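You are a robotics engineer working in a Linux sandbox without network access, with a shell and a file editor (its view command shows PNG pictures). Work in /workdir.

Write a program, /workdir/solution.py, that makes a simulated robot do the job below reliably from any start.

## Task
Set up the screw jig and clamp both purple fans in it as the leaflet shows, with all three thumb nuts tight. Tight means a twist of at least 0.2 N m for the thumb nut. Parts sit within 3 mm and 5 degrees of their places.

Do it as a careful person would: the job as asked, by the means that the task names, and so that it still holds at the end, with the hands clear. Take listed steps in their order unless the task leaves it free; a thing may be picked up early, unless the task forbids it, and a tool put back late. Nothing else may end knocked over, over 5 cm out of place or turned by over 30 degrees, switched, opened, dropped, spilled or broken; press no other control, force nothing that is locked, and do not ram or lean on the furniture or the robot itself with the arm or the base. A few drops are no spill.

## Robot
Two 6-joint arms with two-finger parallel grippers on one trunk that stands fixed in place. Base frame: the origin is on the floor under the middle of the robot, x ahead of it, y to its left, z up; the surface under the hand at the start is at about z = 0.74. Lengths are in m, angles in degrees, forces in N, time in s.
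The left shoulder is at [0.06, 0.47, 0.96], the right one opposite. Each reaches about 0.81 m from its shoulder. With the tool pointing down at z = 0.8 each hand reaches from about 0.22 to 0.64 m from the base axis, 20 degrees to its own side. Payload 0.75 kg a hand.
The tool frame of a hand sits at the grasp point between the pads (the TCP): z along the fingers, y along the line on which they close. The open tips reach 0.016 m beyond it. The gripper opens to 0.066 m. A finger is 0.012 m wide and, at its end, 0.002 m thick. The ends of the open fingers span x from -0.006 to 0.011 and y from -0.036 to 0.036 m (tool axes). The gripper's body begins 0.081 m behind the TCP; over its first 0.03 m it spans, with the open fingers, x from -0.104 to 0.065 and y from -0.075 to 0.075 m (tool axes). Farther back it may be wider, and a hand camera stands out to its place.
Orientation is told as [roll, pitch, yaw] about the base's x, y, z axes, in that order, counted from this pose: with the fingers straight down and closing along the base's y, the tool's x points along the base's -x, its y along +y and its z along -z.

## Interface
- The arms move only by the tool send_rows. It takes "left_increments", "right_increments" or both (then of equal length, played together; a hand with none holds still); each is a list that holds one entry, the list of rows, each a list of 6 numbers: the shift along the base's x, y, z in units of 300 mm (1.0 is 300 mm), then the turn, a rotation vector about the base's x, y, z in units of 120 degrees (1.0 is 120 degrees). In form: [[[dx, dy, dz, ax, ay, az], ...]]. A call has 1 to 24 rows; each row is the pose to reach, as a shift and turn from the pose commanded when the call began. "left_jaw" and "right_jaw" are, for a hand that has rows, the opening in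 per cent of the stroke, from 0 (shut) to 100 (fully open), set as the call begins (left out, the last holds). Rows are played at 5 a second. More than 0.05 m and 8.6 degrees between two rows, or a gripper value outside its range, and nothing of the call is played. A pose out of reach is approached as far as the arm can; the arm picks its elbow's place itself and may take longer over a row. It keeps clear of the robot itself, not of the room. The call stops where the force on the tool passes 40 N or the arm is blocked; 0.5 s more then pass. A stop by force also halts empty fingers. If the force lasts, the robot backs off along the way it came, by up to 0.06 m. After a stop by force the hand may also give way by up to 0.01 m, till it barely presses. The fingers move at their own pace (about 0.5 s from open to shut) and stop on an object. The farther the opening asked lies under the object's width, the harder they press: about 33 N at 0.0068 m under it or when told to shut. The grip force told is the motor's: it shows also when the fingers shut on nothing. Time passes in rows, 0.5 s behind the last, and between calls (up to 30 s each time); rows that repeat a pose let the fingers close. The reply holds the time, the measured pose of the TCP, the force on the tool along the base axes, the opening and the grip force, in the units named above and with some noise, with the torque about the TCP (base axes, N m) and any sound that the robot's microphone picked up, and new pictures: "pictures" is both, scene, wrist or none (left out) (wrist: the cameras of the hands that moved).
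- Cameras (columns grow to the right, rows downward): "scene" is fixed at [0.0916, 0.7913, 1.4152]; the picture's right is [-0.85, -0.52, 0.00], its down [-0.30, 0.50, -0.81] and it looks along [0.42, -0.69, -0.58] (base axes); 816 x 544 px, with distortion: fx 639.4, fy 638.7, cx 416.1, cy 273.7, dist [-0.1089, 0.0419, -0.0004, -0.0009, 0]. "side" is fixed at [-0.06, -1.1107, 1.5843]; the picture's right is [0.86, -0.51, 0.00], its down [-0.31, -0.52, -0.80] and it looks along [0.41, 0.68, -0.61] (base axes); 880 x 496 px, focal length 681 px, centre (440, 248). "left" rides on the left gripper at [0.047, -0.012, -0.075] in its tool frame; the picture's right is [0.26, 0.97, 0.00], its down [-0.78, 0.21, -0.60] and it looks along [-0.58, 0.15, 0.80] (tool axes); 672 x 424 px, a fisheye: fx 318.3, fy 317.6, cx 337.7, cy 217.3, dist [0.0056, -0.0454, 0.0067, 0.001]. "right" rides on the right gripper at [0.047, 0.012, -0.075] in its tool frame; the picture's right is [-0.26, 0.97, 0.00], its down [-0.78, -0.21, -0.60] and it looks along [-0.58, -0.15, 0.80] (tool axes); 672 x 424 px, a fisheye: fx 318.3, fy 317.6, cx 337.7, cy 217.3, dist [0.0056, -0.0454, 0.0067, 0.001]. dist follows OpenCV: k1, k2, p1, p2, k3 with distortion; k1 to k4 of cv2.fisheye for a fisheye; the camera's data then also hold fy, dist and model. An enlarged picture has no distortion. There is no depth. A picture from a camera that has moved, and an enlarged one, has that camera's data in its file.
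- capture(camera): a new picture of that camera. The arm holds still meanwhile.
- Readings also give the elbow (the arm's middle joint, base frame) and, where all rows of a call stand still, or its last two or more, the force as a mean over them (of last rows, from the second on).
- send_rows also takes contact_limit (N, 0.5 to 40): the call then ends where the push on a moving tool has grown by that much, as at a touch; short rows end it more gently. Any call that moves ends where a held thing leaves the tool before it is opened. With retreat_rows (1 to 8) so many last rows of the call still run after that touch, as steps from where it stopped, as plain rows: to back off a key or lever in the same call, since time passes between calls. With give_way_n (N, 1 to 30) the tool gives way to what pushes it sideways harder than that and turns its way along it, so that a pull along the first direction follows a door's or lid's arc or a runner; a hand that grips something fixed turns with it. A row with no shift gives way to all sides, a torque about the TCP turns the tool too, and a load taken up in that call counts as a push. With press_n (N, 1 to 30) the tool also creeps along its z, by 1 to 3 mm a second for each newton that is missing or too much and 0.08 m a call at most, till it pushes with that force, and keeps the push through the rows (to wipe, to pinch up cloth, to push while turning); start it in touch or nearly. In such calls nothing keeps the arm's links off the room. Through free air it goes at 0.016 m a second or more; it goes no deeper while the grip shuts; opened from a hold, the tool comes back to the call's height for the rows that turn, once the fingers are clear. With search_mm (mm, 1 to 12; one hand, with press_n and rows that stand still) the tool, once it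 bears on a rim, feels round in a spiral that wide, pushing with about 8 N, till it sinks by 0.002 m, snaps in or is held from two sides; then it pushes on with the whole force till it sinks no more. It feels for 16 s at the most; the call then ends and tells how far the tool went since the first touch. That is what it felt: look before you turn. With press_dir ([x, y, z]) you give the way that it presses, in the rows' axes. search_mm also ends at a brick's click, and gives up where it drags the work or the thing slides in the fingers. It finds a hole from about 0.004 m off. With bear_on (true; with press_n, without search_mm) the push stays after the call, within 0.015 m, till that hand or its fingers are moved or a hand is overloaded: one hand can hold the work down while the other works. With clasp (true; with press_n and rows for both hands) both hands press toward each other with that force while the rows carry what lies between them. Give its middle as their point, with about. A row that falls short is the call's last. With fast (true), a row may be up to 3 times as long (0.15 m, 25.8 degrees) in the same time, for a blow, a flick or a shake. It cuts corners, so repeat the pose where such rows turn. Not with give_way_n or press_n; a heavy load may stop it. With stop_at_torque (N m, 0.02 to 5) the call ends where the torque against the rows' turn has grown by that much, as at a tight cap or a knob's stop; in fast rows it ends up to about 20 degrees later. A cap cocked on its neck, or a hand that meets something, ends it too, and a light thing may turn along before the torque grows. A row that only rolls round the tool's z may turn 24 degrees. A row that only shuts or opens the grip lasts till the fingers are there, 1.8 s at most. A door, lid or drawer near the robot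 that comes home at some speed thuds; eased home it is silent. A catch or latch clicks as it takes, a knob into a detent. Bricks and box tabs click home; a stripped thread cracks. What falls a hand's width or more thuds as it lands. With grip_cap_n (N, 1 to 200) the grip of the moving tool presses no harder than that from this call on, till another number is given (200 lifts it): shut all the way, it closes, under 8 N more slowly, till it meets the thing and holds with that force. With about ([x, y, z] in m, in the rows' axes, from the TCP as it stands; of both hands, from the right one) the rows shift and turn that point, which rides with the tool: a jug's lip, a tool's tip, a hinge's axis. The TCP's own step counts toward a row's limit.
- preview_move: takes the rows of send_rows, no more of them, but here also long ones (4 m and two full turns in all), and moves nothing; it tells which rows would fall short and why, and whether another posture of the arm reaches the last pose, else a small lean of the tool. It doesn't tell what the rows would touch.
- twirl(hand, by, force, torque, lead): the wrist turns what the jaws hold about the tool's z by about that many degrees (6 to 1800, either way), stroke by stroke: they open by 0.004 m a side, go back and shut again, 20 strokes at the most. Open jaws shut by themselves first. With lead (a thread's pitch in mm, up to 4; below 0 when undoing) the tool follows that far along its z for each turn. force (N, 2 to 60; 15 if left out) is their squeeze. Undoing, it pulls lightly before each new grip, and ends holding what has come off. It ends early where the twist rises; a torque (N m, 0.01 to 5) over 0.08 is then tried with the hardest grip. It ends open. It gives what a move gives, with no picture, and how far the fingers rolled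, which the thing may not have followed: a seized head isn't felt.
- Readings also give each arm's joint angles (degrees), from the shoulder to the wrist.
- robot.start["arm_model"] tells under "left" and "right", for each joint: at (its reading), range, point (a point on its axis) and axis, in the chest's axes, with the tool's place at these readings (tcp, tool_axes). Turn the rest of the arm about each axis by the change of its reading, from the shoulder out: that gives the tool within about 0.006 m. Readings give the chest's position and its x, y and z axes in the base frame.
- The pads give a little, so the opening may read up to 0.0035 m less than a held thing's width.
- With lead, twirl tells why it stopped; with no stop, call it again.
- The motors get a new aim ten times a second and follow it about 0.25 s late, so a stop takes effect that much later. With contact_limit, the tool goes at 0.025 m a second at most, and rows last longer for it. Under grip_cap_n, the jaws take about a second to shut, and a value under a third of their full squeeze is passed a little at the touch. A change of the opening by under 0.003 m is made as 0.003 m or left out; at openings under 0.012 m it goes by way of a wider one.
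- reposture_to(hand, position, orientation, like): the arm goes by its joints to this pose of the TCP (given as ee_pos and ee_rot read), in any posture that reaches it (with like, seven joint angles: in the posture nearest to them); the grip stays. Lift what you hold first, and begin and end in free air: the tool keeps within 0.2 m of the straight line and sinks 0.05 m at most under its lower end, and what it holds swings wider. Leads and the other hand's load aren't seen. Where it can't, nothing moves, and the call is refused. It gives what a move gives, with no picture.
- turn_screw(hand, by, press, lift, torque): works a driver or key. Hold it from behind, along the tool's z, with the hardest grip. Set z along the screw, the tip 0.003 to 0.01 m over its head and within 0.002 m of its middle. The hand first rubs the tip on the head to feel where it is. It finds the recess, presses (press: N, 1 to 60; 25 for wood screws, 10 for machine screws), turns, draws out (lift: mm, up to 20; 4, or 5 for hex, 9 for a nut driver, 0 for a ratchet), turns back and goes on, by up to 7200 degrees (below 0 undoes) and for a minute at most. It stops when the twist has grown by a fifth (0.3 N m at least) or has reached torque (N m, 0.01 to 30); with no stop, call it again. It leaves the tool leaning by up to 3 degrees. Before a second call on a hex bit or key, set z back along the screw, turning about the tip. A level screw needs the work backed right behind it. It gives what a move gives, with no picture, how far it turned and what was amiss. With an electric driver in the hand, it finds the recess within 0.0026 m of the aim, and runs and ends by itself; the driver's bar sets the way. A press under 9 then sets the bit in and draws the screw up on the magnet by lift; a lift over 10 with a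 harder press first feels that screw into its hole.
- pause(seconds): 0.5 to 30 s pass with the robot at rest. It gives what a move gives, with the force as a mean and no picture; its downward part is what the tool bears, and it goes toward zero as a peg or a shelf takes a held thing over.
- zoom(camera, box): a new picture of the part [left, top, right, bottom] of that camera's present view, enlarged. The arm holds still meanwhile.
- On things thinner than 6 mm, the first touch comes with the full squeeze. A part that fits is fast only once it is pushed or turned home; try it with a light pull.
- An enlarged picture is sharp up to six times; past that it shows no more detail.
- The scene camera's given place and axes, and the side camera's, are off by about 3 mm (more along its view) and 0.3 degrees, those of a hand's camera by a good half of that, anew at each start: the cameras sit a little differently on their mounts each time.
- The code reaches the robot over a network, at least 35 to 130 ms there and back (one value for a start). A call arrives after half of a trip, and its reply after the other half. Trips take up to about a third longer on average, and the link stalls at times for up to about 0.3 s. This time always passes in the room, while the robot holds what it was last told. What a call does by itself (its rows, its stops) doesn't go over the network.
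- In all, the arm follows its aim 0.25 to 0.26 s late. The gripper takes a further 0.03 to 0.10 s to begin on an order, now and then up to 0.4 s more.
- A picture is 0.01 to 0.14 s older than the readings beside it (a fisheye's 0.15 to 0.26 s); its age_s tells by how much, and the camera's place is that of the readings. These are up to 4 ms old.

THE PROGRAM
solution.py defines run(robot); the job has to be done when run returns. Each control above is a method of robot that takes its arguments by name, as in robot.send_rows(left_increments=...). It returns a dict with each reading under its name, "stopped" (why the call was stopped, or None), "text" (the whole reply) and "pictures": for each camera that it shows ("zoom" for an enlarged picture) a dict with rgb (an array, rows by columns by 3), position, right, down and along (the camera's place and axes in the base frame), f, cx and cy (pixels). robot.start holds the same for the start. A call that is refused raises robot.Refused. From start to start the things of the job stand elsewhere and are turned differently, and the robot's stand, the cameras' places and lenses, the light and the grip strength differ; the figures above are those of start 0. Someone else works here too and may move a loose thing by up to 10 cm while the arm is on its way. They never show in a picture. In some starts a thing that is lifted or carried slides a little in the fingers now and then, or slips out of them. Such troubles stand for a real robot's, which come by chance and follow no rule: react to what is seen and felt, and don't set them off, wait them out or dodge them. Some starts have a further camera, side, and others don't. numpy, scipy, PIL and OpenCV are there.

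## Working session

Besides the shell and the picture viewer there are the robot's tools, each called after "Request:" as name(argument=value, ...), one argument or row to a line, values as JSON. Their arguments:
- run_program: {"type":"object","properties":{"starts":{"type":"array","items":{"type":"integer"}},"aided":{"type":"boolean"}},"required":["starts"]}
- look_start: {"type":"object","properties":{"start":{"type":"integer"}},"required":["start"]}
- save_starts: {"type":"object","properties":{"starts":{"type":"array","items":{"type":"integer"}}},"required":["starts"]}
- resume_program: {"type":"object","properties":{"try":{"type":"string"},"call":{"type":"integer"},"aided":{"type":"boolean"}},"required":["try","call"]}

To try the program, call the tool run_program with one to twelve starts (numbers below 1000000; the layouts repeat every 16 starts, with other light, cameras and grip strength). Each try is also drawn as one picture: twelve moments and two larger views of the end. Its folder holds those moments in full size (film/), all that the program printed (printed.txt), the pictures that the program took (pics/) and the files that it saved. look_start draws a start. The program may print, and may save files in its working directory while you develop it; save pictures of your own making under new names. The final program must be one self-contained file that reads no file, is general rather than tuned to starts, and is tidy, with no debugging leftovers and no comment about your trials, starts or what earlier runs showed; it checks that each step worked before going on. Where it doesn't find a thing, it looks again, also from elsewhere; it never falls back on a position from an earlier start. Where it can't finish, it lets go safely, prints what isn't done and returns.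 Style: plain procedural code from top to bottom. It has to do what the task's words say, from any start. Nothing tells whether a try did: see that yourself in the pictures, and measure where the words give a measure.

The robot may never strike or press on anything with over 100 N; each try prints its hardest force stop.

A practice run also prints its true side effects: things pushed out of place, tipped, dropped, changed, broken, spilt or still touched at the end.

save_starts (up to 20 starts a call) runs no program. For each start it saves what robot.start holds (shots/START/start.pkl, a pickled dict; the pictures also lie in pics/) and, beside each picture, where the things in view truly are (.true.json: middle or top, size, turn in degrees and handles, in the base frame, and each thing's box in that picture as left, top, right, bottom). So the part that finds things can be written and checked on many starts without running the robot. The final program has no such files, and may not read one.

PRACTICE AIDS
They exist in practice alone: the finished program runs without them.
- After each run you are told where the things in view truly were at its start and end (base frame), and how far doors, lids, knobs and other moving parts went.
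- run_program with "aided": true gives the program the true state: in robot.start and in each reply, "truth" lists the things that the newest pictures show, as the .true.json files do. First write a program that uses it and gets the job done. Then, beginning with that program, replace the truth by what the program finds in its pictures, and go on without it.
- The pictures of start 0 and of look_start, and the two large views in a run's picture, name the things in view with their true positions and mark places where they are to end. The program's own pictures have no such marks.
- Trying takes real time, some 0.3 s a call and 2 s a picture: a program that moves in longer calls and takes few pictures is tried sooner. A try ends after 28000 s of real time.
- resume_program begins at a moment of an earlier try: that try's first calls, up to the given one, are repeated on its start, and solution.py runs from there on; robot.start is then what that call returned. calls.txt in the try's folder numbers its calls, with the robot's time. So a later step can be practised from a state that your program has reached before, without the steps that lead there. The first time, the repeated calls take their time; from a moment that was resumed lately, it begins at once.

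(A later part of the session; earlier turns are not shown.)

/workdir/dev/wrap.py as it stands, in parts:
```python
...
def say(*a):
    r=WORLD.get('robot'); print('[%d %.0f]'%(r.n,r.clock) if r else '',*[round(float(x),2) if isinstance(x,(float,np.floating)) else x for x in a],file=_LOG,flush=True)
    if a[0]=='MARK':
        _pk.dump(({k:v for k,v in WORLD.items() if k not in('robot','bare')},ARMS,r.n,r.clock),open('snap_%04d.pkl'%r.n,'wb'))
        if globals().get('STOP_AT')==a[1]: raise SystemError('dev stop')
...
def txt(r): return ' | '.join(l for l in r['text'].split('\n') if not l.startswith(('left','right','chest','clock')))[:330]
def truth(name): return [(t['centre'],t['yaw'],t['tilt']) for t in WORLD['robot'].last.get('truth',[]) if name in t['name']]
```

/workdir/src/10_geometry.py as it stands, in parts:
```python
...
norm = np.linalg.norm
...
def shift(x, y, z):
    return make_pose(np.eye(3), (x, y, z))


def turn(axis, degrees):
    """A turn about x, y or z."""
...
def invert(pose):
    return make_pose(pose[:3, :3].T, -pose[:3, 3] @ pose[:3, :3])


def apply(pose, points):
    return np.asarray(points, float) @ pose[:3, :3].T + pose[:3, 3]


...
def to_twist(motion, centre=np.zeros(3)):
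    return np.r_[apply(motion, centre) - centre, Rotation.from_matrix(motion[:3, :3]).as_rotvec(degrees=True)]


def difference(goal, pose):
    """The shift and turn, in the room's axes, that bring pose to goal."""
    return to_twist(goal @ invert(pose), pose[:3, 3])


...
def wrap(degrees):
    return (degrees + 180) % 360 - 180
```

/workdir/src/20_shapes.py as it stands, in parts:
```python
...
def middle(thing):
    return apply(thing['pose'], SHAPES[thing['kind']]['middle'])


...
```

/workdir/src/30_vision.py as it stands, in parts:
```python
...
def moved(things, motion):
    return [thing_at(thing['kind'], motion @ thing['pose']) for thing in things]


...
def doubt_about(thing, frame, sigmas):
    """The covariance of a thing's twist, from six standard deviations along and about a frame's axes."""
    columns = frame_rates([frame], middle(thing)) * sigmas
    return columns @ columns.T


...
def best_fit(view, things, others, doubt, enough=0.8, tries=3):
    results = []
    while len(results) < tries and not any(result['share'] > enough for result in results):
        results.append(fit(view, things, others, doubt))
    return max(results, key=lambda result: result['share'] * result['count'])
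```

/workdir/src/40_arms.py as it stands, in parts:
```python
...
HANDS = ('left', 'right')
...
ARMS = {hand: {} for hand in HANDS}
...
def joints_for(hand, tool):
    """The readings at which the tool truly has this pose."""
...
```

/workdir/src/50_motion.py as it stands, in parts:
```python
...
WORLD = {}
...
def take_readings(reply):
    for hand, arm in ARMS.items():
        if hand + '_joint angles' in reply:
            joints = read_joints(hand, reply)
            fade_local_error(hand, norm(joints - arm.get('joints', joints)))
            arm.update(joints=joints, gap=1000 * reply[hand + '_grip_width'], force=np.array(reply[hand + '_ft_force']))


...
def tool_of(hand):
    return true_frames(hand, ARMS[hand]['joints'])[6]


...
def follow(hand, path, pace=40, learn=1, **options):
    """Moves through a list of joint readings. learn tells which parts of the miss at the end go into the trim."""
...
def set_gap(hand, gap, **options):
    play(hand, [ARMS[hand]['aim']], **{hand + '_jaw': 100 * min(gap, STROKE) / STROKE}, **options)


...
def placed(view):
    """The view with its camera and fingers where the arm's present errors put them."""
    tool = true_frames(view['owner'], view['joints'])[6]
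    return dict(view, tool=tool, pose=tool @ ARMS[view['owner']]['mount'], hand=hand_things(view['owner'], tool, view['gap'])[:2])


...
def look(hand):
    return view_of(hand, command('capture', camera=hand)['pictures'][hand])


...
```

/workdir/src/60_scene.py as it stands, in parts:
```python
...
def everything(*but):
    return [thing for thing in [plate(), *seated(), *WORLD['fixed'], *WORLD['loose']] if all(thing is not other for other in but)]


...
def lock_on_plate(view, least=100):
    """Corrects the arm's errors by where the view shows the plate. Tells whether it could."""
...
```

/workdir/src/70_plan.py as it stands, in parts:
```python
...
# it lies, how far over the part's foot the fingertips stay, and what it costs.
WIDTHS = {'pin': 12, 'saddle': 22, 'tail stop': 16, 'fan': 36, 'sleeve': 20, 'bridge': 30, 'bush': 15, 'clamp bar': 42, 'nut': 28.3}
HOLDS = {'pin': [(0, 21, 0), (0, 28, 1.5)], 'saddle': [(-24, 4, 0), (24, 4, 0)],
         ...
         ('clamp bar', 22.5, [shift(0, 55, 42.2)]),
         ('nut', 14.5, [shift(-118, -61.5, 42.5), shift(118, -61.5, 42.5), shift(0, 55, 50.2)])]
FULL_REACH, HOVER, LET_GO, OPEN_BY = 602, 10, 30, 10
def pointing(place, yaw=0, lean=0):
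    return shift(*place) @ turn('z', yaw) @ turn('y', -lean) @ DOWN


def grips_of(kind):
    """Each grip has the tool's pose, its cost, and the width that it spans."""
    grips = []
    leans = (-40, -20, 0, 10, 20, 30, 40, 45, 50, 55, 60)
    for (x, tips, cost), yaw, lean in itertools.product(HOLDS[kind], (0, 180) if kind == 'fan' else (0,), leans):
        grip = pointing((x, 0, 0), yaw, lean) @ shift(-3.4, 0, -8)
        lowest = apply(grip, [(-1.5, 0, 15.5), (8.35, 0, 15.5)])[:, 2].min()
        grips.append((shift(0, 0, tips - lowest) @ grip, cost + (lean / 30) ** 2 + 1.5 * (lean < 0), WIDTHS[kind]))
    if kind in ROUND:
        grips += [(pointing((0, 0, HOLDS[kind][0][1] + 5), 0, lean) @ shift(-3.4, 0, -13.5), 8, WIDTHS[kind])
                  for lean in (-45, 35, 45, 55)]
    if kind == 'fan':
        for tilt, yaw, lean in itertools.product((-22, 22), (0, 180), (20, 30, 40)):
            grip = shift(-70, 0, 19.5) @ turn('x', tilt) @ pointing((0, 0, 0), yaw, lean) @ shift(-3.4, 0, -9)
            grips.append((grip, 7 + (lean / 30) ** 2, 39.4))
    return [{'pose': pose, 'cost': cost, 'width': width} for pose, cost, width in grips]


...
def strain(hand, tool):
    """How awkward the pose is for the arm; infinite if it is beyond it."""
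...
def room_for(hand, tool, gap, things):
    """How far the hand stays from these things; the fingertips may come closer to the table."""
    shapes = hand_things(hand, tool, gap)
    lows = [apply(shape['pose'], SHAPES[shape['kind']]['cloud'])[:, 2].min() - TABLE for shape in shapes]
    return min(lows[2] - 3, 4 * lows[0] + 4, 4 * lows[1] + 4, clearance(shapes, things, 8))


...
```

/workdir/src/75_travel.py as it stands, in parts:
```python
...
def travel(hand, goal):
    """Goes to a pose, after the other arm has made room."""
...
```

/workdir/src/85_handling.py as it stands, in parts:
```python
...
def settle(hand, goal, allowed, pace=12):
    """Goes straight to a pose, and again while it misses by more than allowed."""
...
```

Request:
resume_program(
  try="016_start0",
  call=613,
  aided=true,
)

```text
start 0: the program ran to its end; ended at 1589 s after 299 calls; force stops 2, the hardest at 40 N; side effects: none; picture: runs/021_start0/film.png
truly, at the start (base frame, m): jig plate middle [0.495, 0.0, 0.781], turned -90.0 degrees; locating pin middle [0.548, 0.468, 0.76], turned 149.0 degrees; guide bush middle [0.34, 0.17, 0.75], turned 151.0 degrees; locating pin middle [0.314, 0.029, 0.76], turned -155.0 degrees; guide bush middle [0.425, 0.279, 0.75], turned 39.0 degrees; locating pin middle [0.593, 0.438, 0.76], turned 56.0 degrees; guide bush middle [0.302, 0.292, 0.75], turned 91.0 degrees; locating pin middle [0.342, 0.08, 0.76], turned -16.0 degrees; guide bush middle [0.422, 0.181, 0.75], turned -6.0 degrees; handle saddle middle [0.311, -0.113, 0.749], turned 21.0 degrees; purple hand fan middle [0.56, 0.241, 0.761], turned -91.0 degrees; spacer sleeve middle [0.39, -0.437, 0.756], turned -13.0 degrees; handle saddle middle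 [0.347, -0.495, 0.749], turned 120.0 degrees; purple hand fan middle [0.55, 0.36, 0.761], turned -90.0 degrees; spacer sleeve middle [0.546, -0.443, 0.756], turned 153.0 degrees; tail stop middle [0.449, -0.306, 0.75], turned -5.0 degrees
truly, at the end (base frame, m): jig plate middle [0.487, 0.008, 0.781], turned -87.0 degrees; locating pin middle [0.575, 0.112, 0.766], turned 93.0 degrees; guide bush middle [0.424, 0.057, 0.801], turned 128.0 degrees; guide bush middle [0.429, -0.046, 0.801], turned -96.0 degrees; guide bush middle [0.423, 0.078, 0.801], turned 33.0 degrees; locating pin middle [0.584, -0.086, 0.766], turned -54.0 degrees; guide bush middle [0.43, -0.067, 0.801], turned -72.0 degrees; handle saddle middle [0.429, -0.056, 0.767], turned 92.0 degrees; purple hand fan middle [0.496, -0.053, 0.779], turned -88.0 degrees; spacer sleeve middle [0.432, -0.113, 0.774], turned 42.0 degrees; handle saddle middle [0.423, 0.067, 0.767], turned 93.0 degrees; purple hand fan middle [0.493, 0.07, 0.779], turned -87.0 degrees; spacer sleeve middle [0.421, 0.123, 0.774], turned -63.0 degrees; tail stop middle [0.391, 0.003, 0.768], turned 93.0 degrees; guide bridge middle [0.426, 0.006, 0.795], turned 93.0 degrees; head strap middle [0.542, 0.011, 0.804], turned -87.0 degrees
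```

```bash
cd /workdir && grep -v "lock\|settle\|way\|STOPPED" runs/021_start0/log.txt | cut -c1-260
```

```text
[2 1078] RESUMED /workdir/runs/020_start0/rec.pkl
[2 1078] right 40 18
[6 1087] N seen 0.82 138 [-0.   0.  -0.   0.   0.1  0. ] []
[12 1100] N 0 True 13 26.2 26.2 [ 1.1 -0.6 -0.1  0.8  0.5 -0.6] [-7.3 -9.6  3.7] [ -7  15 -23  -3] [ 26 -37 -17  -1] [([0.434, -0.119, 0.808], -148.0, 0)]
[18 1108] N 1 False 5 26.7 26.0 [-1.8  0.3  0.8  0.3  0.7 -2.5] [-0.5  1.7  4.6] [-7 20 16 -8] [-46  43   1  23] [([0.434, -0.119, 0.808], -159.0, 0)]
[27 1122] N 2 False 7 26.2 26.5 [-1.3  0.8 -0.4  0.8  1.   1. ] [0.3 3.2 4.7] [ 20 -33  -3   1] [-37  30  -6  22] [([0.434, -0.119, 0.808], -170.0, 0)]
[38 1138] N 0 True 13 26.5 23.5 [-6.4 10.2 -0.4  1.9  0.3  0.2] [ -9.8 -20.5   5.9] [ 23 -33  -9  -2] [ 49 -41   2 -28] [ 50 -34   0 -36] [ 40 -31   0 -25] [ 36 -15   0 -34] [([0.434, -0.119, 0.808], -171.0, 0)]
[50 1154] N 1 True 13 26.5 21.0 [-8.9 14.4  0.5  2.3  0.2  1.2] [-14.2 -27.8   7.3] [  7  -6 -15  -3] [ 52 -42   2 -32] [ 16 -10  -2 -12] [ 52 -54   1 -20] [ 52 -56  10 -19] [([0.434, -0.119, 0.808], -172.0, 0)]
[51 1157] plan right True [ -2.5   0.   22.7   0.  -40.    0. ]
[56 1164]   locate 0.93 118 0.95 1.0 [-1.5  0.8 -0.1  0.1  0.  -0. ]
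[60 1171]   gripped 26.7 [ 0.5 -0.1  1.9  0.2  0.2 -0.1]
[62 1172]   held 0.85 128 [-2.5 -0.4  0.9  0.5 -0.6 -0.1]
[65 1181]   held 0.86 130 [ 0.2 -0.1 -0.1  0.1  0.2 -0. ]
[66 1182]   near [  1.2  -0.8 -11.2  -0.3  -0.7  -0.3]
[67 1184]   slide 0 [-1.1 -0.4 -3.2 -0.3 -0.5  0.1] [ 0.8 -0.1  1.3]
[68 1185]   slide 0 [-1.2 -0.9  0.4 -0.2 -0.3 -0.1] [-3.8 -1.7  5.1]
[70 1186]   held 0.88 133 [-0.1 -0.   0.2  0.5 -0.5 -0.3]
[70 1186]   home True [-1.4 -0.7  0.2 -0.1  0.1 -0.3] 1.4
[73 1190] True
[73 1190] MARK placed
[73 1190] N arc left 40 15
[78 1202] N seen 0.9 149 [-0.2 -0.5  7.3 -0.1  0.3  0. ] []
[87 1218] N 0 True 14 26.7 26.7 [ 0.4  1.3  0.9  0.  -0.6  0.8] [-11.3   5.4  -0.6] [-3 -3 -7  7] [ 14 -45   2  19] [([0.433, -0.119, 0.808], -172.0, 0)]
[88 1218] N seen 0.82 154 [-0.6  0.5  6.9 -0.   0.   0. ] []
[94 1230] N 1 True 14 26.5 26.5 [ 0.3  1.7 -0.2 -0.3 -0.8  0.4] [-12.1   7.2   1. ] [ -9  23 -10  -7] [ 11 -47   0  25] [([0.433, -0.119, 0.808], -172.0, 0)]
[100 1242] N 2 True 14 26.0 26.0 [ 0.5  2.  -0.2 -0.1 -0.6  0.6] [-11.6   5.9  -0.1] [-1  1  6  0] [ 12 -47 -11  24] [([0.433, -0.118, 0.808], -172.0, 0)]
[106 1253] N 3 True 14 26.2 26.2 [ 0.2  2.1  0.2 -0.3 -0.8  0.6] [-12.8   6.9   0.9] [-10  27   0 -10] [ 12 -48 -12  24] [([0.433, -0.119, 0.808], -172.0, 0)]
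[107 1253] N seen 0.8 156 [-0.5  0.6  6.1 -0.2  0.2 -0. ] []
[116 1268] N 4 True 14 26.0 26.2 [ 0.3  2.2 -2.7  0.  -0.3  0.8] [-10.4   4.2   1. ] [-3 -7 -9 10] [ 14 -44 -18  19] [([0.433, -0.118, 0.808], -172.0, 0)]
[122 1280] N 5 True 14 26.2 26.2 [ 1.1  0.9  1.1 -0.2 -0.4  0.7] [-9.7  4.  -0.6] [ -3  -7 -17   9] [ 12 -45  -5  21] [([0.433, -0.118, 0.808], -172.0, 0)]
[128 1291] N 6 True 14 26.2 26.0 [ 0.6  2.1 -0.2  0.  -0.6  0.6] [-12.2   5.8   0.6] [ -5   2 -12   4] [  8 -43 -11  25] [([0.433, -0.118, 0.808], -172.0, 0)]
[129 1291] N seen 0.84 163 [-0.8  1.4  4.8 -0.2  0.1 -0. ] []
[135 1303] N 7 True 14 26.0 26.0 [ 1.3  1.2  0.2  0.  -0.6  0.6] [-11.5   6.4   1.9] [-6  9 -3  0] [ 13 -49   1  24] [([0.433, -0.118, 0.808], -172.0, 0)]
[141 1314] N 8 True 14 26.0 26.0 [ 1.4  1.4 -0.3 -0.2 -0.5  0.4] [-12.    4.3   1.2] [-10  27  -6 -10] [ 14 -40  -1  15] [([0.433, -0.117, 0.808], -172.0, 0)]
[147 1325] N 9 True 14 26.0 26.0 [ 1.5  1.8  0.4 -0.3 -0.8  0.3] [-12.1   5.8   0.8] [-11  20   2  -3] [ 12 -48  -1  24] [([0.433, -0.117, 0.808], -172.0, 0)]
[148 1325] N seen 0.79 152 [-1.6  2.7  3.9 -0.2 -0.  -0. ] []
[154 1337] N 10 True 14 26.0 26.0 [ 1.9  1.3  2.  -0.4 -1.   0.6] [-8.1  2.3 -1.2] [ 8 -7 26 -4] [ 12 -37   6  15] [([0.433, -0.117, 0.808], -171.0, 0)]
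[160 1348] N 11 True 14 26.0 26.0 [ 2.   1.7  1.1 -0.4 -1.3  0.5] [-16.2   9.7   3.2] [-2  6  9 -2] [ 16 -43   5  14] [([0.433, -0.117, 0.808], -171.0, 0)]
[166 1360] N 12 True 14 26.0 26.0 [ 2.3  2.3  1.4 -0.5 -0.9  0.6] [-9.8  5.7 -1.5] [-9 11 -5  2] [ 13 -45  -4  20] [([0.433, -0.117, 0.808], -171.0, 0)]
[167 1360] N seen 0.75 144 [-1.6  3.9  2.8 -0.4 -0.2  0. ] []
[176 1375] N 13 True 14 26.0 25.7 [ 2.1  3.2 -3.5 -0.  -1.   0.6] [-10.6   6.    2.9] [-14  12 -19   7] [ 12 -33   4  11] [([0.433, -0.117, 0.808], -171.0, 0)]
[182 1388] N 14 True 14 26.0 26.0 [ 2.1  2.2 -0.3 -0.1 -1.   0.7] [-14.7   7.3   2.1] [-11  12   0   3] [ 15 -43   5  16] [([0.433, -0.117, 0.808], -171.0, 0)]
[188 1399] N 15 True 14 26.0 26.0 [ 2.3  2.7  0.3 -0.2 -0.7  0.9] [-11.5   6.3   1.7] [-2  6 -4 -2] [ 14 -50  -7  23] [([0.433, -0.117, 0.808], -171.0, 0)]
[189 1399] N seen 0.81 153 [-2.   4.2  1.9 -0.4 -0.1 -0. ] []
[196 1412] N 16 True 14 26.2 26.2 [ 2.3  1.6  2.4 -0.3 -1.3  1. ] [-13.2   6.3  -0.8] [ 1  0 19  0] [ 15 -41  -5  14] [([0.433, -0.117, 0.808], -171.0, 0)]
[202 1423] N 17 True 14 26.2 26.0 [ 2.5  1.8  0.9  0.2 -0.8  0.7] [-12.2   6.7   1.3] [-9 16 13 -2] [ 13 -40   3  17] [([0.433, -0.117, 0.808], -171.0, 0)]
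[208 1435] N 18 True 14 25.7 25.5 [ 2.4  2.6  0.6  0.  -0.8  0.6] [-10.3   3.3  -1. ] [-6  7 11  1] [ 10 -35  -5  16] [([0.433, -0.116, 0.808], -171.0, 0)]
[209 1435] N seen 0.71 135 [-2.3  4.6  0.7 -0.4 -0.2  0. ] []
[215 1448] N 19 True 14 26.0 25.5 [ 1.8  2.5  0.4  0.  -1.7  0.3] [-16.3  10.4   4.1] [-5 13  3 -5] [ 12 -19   2   0] [([0.433, -0.116, 0.808], -171.0, 0)]
[221 1459] N 20 True 14 26.0 25.7 [ 1.8  2.3  0.6 -0.1 -1.1  0.5] [-16.3  10.5   3. ] [-7 11 11  0] [ 17 -43   4  13] [([0.433, -0.116, 0.808], -171.0, 0)]
[229 1472] N 21 True 14 26.0 26.0 [ 2.3  3.3  1.2 -0.3 -1.2  0.7] [-15.5   8.6   1.7] [  8 -15   8   2] [ 11 -34   6  14] [([0.433, -0.116, 0.808], -171.0, 0)]
[230 1472] N seen 0.72 129 [-2.   5.  -0.4 -0.4 -0.3 -0. ] []
[239 1488] N 22 True 14 24.5 24.5 [ 2.8  3.8 -3.2  0.2 -0.8  0.7] [-11.5   5.5   3. ] [  8 -16  18   3] [ 16 -41  -7  14] [([0.433, -0.116, 0.808], -171.0, 0)]
[245 1500] N 23 True 14 25.3 24.5 [ 2.6  4.1  1.   0.1 -1.8 -0.3] [-11.2   4.3   0. ] [-15  24  -2   0] [ 22 -24  -2  -7] [([0.433, -0.116, 0.808], -171.0, 0)]
[251 1508] N 24 False 5 26.0 23.5 [-5.6 -1.5  1.2  0.7  0.  -1.5] [-0.1  0.9 -6.7] [-6 10  0 -1] [-33  44 -28   6] [([0.433, -0.116, 0.808], -171.0, 0)]
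[252 1508] N seen 0.15 25 [-0.1  1.  -1.4 -0.   0.1 -0. ] []
[261 1525] N 25 True 14 11.0 11.0 [ -4.7  -0.3 -16.4   0.6  -1.   -0.5] [-11.1   6.3   0.3] [-8 11  0  0] [ 11 -15  -7  -1] [([0.433, -0.116, 0.808], -171.0, 0)]
[270 1543] N 26 True 14 26.2 25.5 [ 3.2  2.1  2.5 -0.6 -1.9  0.1] [-18.7  11.5   4.6] [-12  15   3   2] [ 32 -48   0  -2] [([0.433, -0.115, 0.808], -170.0, 0)]
[276 1550] N 27 False 2 25.5 24.0 [-5.3 -5.4  1.7  0.1 -0.1  1.5] [-0.3  2.5 -6.3] [-3  4 10  0] [-25  39 -18   0] [([0.433, -0.115, 0.808], -170.0, 0)]
[277 1550] N seen 0.19 31 [-0.5  0.7 -2.3 -0.1 -0.2  0. ] []
[289 1569] N 0 True 14 26.5 27.0 [ -5.3  -0.2 -17.4   0.8  -1.4  -0.9] [-7.6  4.3 -0.3] [ -8   7 -14   4] [ 5 -8 11  0] [-2 -1 -2  4] [ 10 -14  -6   0] [  7 -10   0   0] [([0.433, -0.115, 0.808], -170.0, 0)]
[300 1586] N 1 False 14 26.0 0.0 [ 1.6  8.  -6.5  0.4 -1.9 -0.5] [ 2.2 -1.1  0.8] [-8 16  1 -3] [ 35 -47   3  -5] [ 46 -47 -29 -19] [ 18 -33 -12   4] [-11  12   4   3] [([0.432, -0.112, 0.808], -170.0, 0)]
[301 1589] real 1101.69 cpu 19.0 MB 119
```

```bash
cd /workdir
cat > src/90_nuts.py <<'E'

# ---------------------------------------------------------------- tightening the nuts
# The hand turns a nut in strokes about the stud. Where the arm cannot reach it from straight
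# above, the tool leans and swings round the stud.

THREAD, PITCH, NOTCH, TIGHT = 7.5, 1.25, 6, 0.32


def longest_stroke(nut):
    """The hand and its grips, a notch apart, along the longest clockwise stroke round a nut."""
    best, best_score, others, seat = None, -np.inf, everything(), WORLD['plate'] @ nut['pose']
    others = [other for other in others if norm(other['pose'] - seat) > 0.01]
    for hand, lean in itertools.product(HANDS, (0, 30, 35, 40, 45, 50, 55)):
        grips = [turn('z', -yaw) @ grip_at(0, 4.5, 0, lean) for yaw in range(0, 360, NOTCH)]
        costs = [strain(hand, seat @ grip) for grip in grips]
        good = [cost < 2.6 and room_for(hand, shift(0, 0, -THREAD) @ seat @ grip, 40, others) > 3 for cost, grip in zip(costs, grips)]
        for first in np.flatnonzero(good):
            run = list(itertools.takewhile(good.__getitem__, np.arange(first, first + 41) % len(grips)))
            score = len(run) - lean / 8 - np.mean([costs[i] for i in run])
            if len(run) > 4 and score > best_score:
                best, best_score = (hand, [grips[i] for i in run]), score
    return best


def sight_nut(hand, nut):
    """Measures how far down the stud the nut has come. Returns its pose, or None if the picture doesn't show it."""
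    view = look(hand)
    lock_on_plate(view)
    part = moved([nut], WORLD['plate'])[0]
    others = [other for other in everything() if norm(other['pose'] - part['pose']) > 0.01]
    result = best_fit(placed(view), [part], others, doubt_about(part, part['pose'], (0.8, 0.8, 1.5, 0.3, 0.3, 0)), 0.7)
    change = to_twist(result['motion'], middle(part))[:3]
    say('  nut', result['share'], result['count'], change, truth('nut'))
    if result['share'] > 0.5:
        nut['pose'] = shift(0, 0, change[2]) @ nut['pose']
        return shift(*change) @ part['pose']
    return None


def stroke_nut(hand, pose, grips, notches):
    """Grips the nut and turns it, so many notches at a time, till it resists. Returns the greatest twist felt."""
    arm, twist, done = ARMS[hand], 0, 0
    if not settle(hand, pose @ grips[0], 2, 8):
        return None
    set_gap(hand, 0)
    held = invert(pose @ grips[0]) @ tool_of(hand)
    while done < len(grips) - 1 and twist < TIGHT and abs(arm['gap'] - WIDTHS['nut']) < 3:
        path = [joints_for(hand, pose @ grip @ held) for grip in grips[done + 1:done + 1 + notches]]
        done += len(path)
        free = follow(hand, path, learn=0, **({'stop_at_torque': 0.35} if notches > 5 else {}))
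        twist = max(twist, arm['torque'][2]) if free else TIGHT
        say('  stroke', done, arm['gap'], arm['torque'] * 100, arm['force'], difference(pose @ grips[done] @ held, tool_of(hand)))
    WORLD['drift'] += 0.4
    set_gap(hand, 40)
    done = np.argmin([norm(difference(pose @ grip, tool_of(hand))[3:]) for grip in grips])
    follow(hand, [joints_for(hand, pose @ grip) for grip in grips[done::-1]])
    return twist if done else None


def tighten(nut):
    """Runs a nut down its stud and turns it till it resists in three strokes running. Tells whether it did."""
    bottom, choice = nut['pose'][2, 3] - THREAD, longest_stroke(nut)
    if not choice:
        return False
    hand, grips = choice
    firm, misses = 0, 4
    for _ in range(40 + 600 // len(grips)):
        if misses:
            back_away(hand)
            set_gap(hand, 40)
            travel(hand, shift(0, 0, LET_GO) @ WORLD['plate'] @ nut['pose'] @ grips[0])
        pose = sight_nut(hand, nut)
        left = nut['pose'][2, 3] - bottom
        if pose is None:
            twist = None
        elif left > 1.2:
            firm, twist = 0, stroke_nut(hand, pose, grips[:int((left - 0.7) / PITCH * 360 / NOTCH)], len(grips))
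        else:
            part = grips[max(len(grips) // 2 - 3, 0):][:7] if firm else grips
            twist = stroke_nut(hand, pose, part, 2 if firm else 3)
            firm = firm + 1 if (twist or 0) >= TIGHT else 0
        misses = 0 if twist is not None else misses + 1
        if firm == 3 or misses > 9:
            break
    back_away(hand)
    return firm == 3
E
python3 - <<'E'
s=open('src/70_plan.py').read()
s=s.replace('''def grips_of(kind):''','''def grip_at(x, tips, yaw, lean):
    """The grip whose fingertips stay this far over the part's foot."""
    grip = pointing((x, 0, 0), yaw, lean) @ shift(-3.4, 0, -8)
    return shift(0, 0, tips - apply(grip, [(-1.5, 0, 15.5), (8.35, 0, 15.5)])[:, 2].min()) @ grip


def grips_of(kind):''')
s=s.replace('''        grip = pointing((x, 0, 0), yaw, lean) @ shift(-3.4, 0, -8)
        lowest = apply(grip, [(-1.5, 0, 15.5), (8.35, 0, 15.5)])[:, 2].min()
        grips.append((shift(0, 0, tips - lowest) @ grip, cost''','''        grips.append((grip_at(x, tips, yaw, lean), cost''')
s=s.replace("'nut': 28.3}","'nut': 27.5}")
s=s.replace("('nut', 14.5, [shift(-118, -61.5, 42.5), shift(118, -61.5, 42.5), shift(0, 55, 50.2)])","('nut', 7, [shift(-118, -61.5, 50), shift(118, -61.5, 50), shift(0, 55, 57.7)])")
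open('src/70_plan.py','w').write(s)
s=open('src/50_motion.py').read()
s=s.replace("""arm.update(joints=joints, gap=1000 * reply[hand + '_grip_width'], force=np.array(reply[hand + '_ft_force']))""","""arm.update(joints=joints, gap=1000 * reply[hand + '_grip_width'], force=np.array(reply[hand + '_ft_force']),
                       torque=np.array(reply[hand + '_wrist_torque']))""")
open('src/50_motion.py','w').write(s)
E
sed -n 1,60p runs/014_start3/log.txt | cut -c1-150 | grep -n "lock" | head -20
```

```text
1:[14 17]   lock left True 0.98 352 0.41 [-1.5 -0.  -1.5  0.1  0.2  0. ]
2:[14 17]   lock left True 0.95 312 0.87 [-0.7  0.5 -1.3 -0.3 -0.4 -0. ]
3:[14 17]   lock left True 0.94 117 0.38 [-0.9  0.1 -0.8 -0.1 -0.2 -0. ]
4:[14 17]   lock left False 0.99 80 0.63 [ 0.7 -0.7 -0.3 -0.2  0.  -0. ]
5:[14 17]   lock left False 0.87 40 0.33 [-0.6 -0.5 -0.  -0.1  0.   0. ]
6:[27 31]   lock right True 0.89 459 0.93 [-2.  -2.5  0.2 -0.1 -0.3 -0.1]
7:[27 31]   lock right True 0.96 488 0.96 [ 2.3 -0.7  1.6 -0.3  0.2  0.1]
8:[27 31]   lock right True 0.96 303 0.69 [ 1.8  0.4 -0.3  0.1 -0.   0.1]
9:[27 31]   lock right True 0.79 178 0.63 [-0.7 -0.7 -0.3 -0.  -0.2  0.1]
10:[27 31]   lock right True 0.91 131 0.82 [-0.8 -0.4 -0.6 -0.1 -0.1  0.1]
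12:[29 37]   lock right True 0.96 849 0.67 [ 1.1  1.6  0.5 -0.2  0.1 -0. ]
14:[31 40]   lock right True 0.94 988 0.67 [ 0.  -0.3  0.1  0.1  0.1 -0.1]
16:[34 47]   lock right True 0.97 927 0.54 [ 0.8 -0.1  0.3 -0.   0.   0.1]
19:[39 61]   lock left True 0.91 935 0.49 [-0.1  0.1  0.7  0.   0.2 -0. ]
21:[41 65]   lock left True 0.96 941 0.81 [-0.7 -0.7 -0.4  0.   0.6 -0.5]
53:[56 101]   lock right True 0.9 548 1.04 [-0.4  0.5  0.4 -0.1  0.3 -0.1]
60:[65 111]   lock right True 0.9 550 0.68 [ 0.2  0.1  0.1 -0.1  0.1 -0. ]
```

```bash
cd /workdir && cat dev/pics.py dev/sum.py; grep -n "check pin\|check sleeve" runs/014_start0/log.txt runs/014_start4/log.txt | cut -c1-90
```

```text
exec(open('/workdir/dev/lib.py').read())
# pics.py run:call ... -> v/a.png (nearest picture at or before the call, with the believed things drawn)
ims=[]; cache={}
for a in sys.argv[1:]:
    run,n=a.split(':'); run=glob.glob('/workdir/runs/'+run.replace('_','_start'))[0].split('/')[-1]
    if run not in cache: cache={run:records(run,False)}
    R=cache[run]; first=int(open(f'/workdir/runs/{run}/log.txt').read()[1:12].split()[0]) if 'RESUMED' in open(f'/workdir/runs/{run}/log.txt').readline() else 0
    i=min(int(n)-first,len(R)-1)
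    while not R[i][2]['pictures']: i-=1
    h=R[i][1]['camera']; p=dict(R[i][2]['pictures'][h]); p['rgb']=cv2.imdecode(p['rgb'],1)
    W,A=R[i][2]['state']; WORLD.update(W); [ARMS[k].update(A[k]) for k in HANDS]; take_readings(R[i][2]); v=view_of(h,p)
    im=overlay(v,everything()+held_things(h,v['tool']),spacing=7)[:,50:-50].copy(); cv2.putText(im,'%s %d'%(run,i+first),(5,15),0,.5,(255,255,0)); ims.append(im)
if len(ims)%2 and len(ims)>1: ims.append(ims[0]*0)
cv2.imwrite('/workdir/v/a.png',(np.vstack([np.hstack(ims[i:i+2]) for i in range(0,len(ims),2)]) if len(ims)>1 else ims[0])[:,:,::-1])
import sys,re,glob
# one token per move: kind hand lean w<wiggles> t<attempts> and oddities
for d in sorted(glob.glob('/workdir/runs/%s*'%sys.argv[1])):
    L=open(d+'/log.txt').read().split('\n'); out=[]; cur=None
    num=lambda l:[float(x) for x in re.findall(r'-?\d+\.?\d*',l[l.index(']')+1:])]
    for l in L:
        if 'MARK' in l: cur=[l.split()[0][1:]+':'+l.split('MARK ')[1][:4],0,[]]; out.append(cur)
        if cur is None: continue
        if ' plan ' in l and '[' in l: v=num(l); cur[0]+=('L' if 'left' in l else 'R')+'%d'%abs(v[5])+('' if 'True' in l else '>')
        elif ' slide ' in l: cur[1]+=num(l)[0]>0
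        elif '   held ' in l:
            v=num(l)
            if v[0]<.7 or max(map(abs,v[2:5]))>4 or max(map(abs,v[5:8]))>4: cur[2].append('held%.2f/%.0fmm/%.0fd'%(v[0],max(map(abs,v[2:5])),max(map(abs,v[5:8]))))
        elif ' check ' in l:
            v=num(l)
            if v[0]<.65 or v[2]>2: cur[2].append('check%.2f/%.1f'%(v[0],v[2]))
        elif ' locate ' in l and (num(l)[0]<.7): cur[2].append('loc%.2f'%num(l)[0])
        elif 'home False' in l: cur[2].append('nothome')
        elif 'STOPPED' in l: cur[2].append('STOP('+l.split('): ')[-1][:28]+')')
        elif 'seeking' in l: cur[2].append('seek')
        elif '  way' in l and max(num(l))<-3: cur[2].append('way%.0f'%max(num(l)))
        elif 'FAILED' in l or 'Error' in l or 'NOTE' in l: cur[2].append(l[l.find(']')+1:].strip()[:50])
    brief=len(sys.argv)>2
    print(d.split('/')[-1],L[-2][:70],'|',' '.join(c[0]+('w%d'%c[1] if c[1] else '')+(str(c[2]).replace("'","") if c[2] else '') for c in out if not brief or c[2] or c[1]>3))
runs/014_start0/log.txt:68:[70 127]   check pin 0.93 83 0.12 (np.float64(0.987389659520807
runs/014_start0/log.txt:89:[95 171]   check pin 0.98 96 0.29 (np.float64(0.737777777777777
runs/014_start0/log.txt:110:[120 211]   check pin 0.88 83 0.31 (np.float64(0.9856321839080
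runs/014_start0/log.txt:130:[143 243]   check pin 0.98 93 0.22 (np.float64(0.9857512953367
runs/014_start0/log.txt:277:[312 523]   check sleeve 0.98 123 0.39 (np.float64(0.648168701
runs/014_start0/log.txt:298:[337 559]   check sleeve 0.89 92 0.24 (np.float64(0.9892328398
runs/014_start4/log.txt:62:[67 118]   check pin 0.97 85 0.29 (np.float64(0.988965517241379
runs/014_start4/log.txt:82:[91 156]   check pin 0.93 77 0.1 (np.float64(0.9987029831387808
runs/014_start4/log.txt:101:[113 187]   check pin 0.7 57 0.25 (np.float64(1.0), np.float64
runs/014_start4/log.txt:120:[135 220]   check pin 0.92 79 0.31 (np.float64(1.0), np.float6
runs/014_start4/log.txt:264:[314 532]   check sleeve 0.95 119 0.28 (np.float64(0.890336590
runs/014_start4/log.txt:285:[337 564]   check sleeve 0.8 83 0.7 (np.float64(0.996445497630
```

```bash
cd /workdir && python3 dev/pics.py 014_0:143 014_0:337 014_4:135 014_4:500
```

```text
(no output)
```

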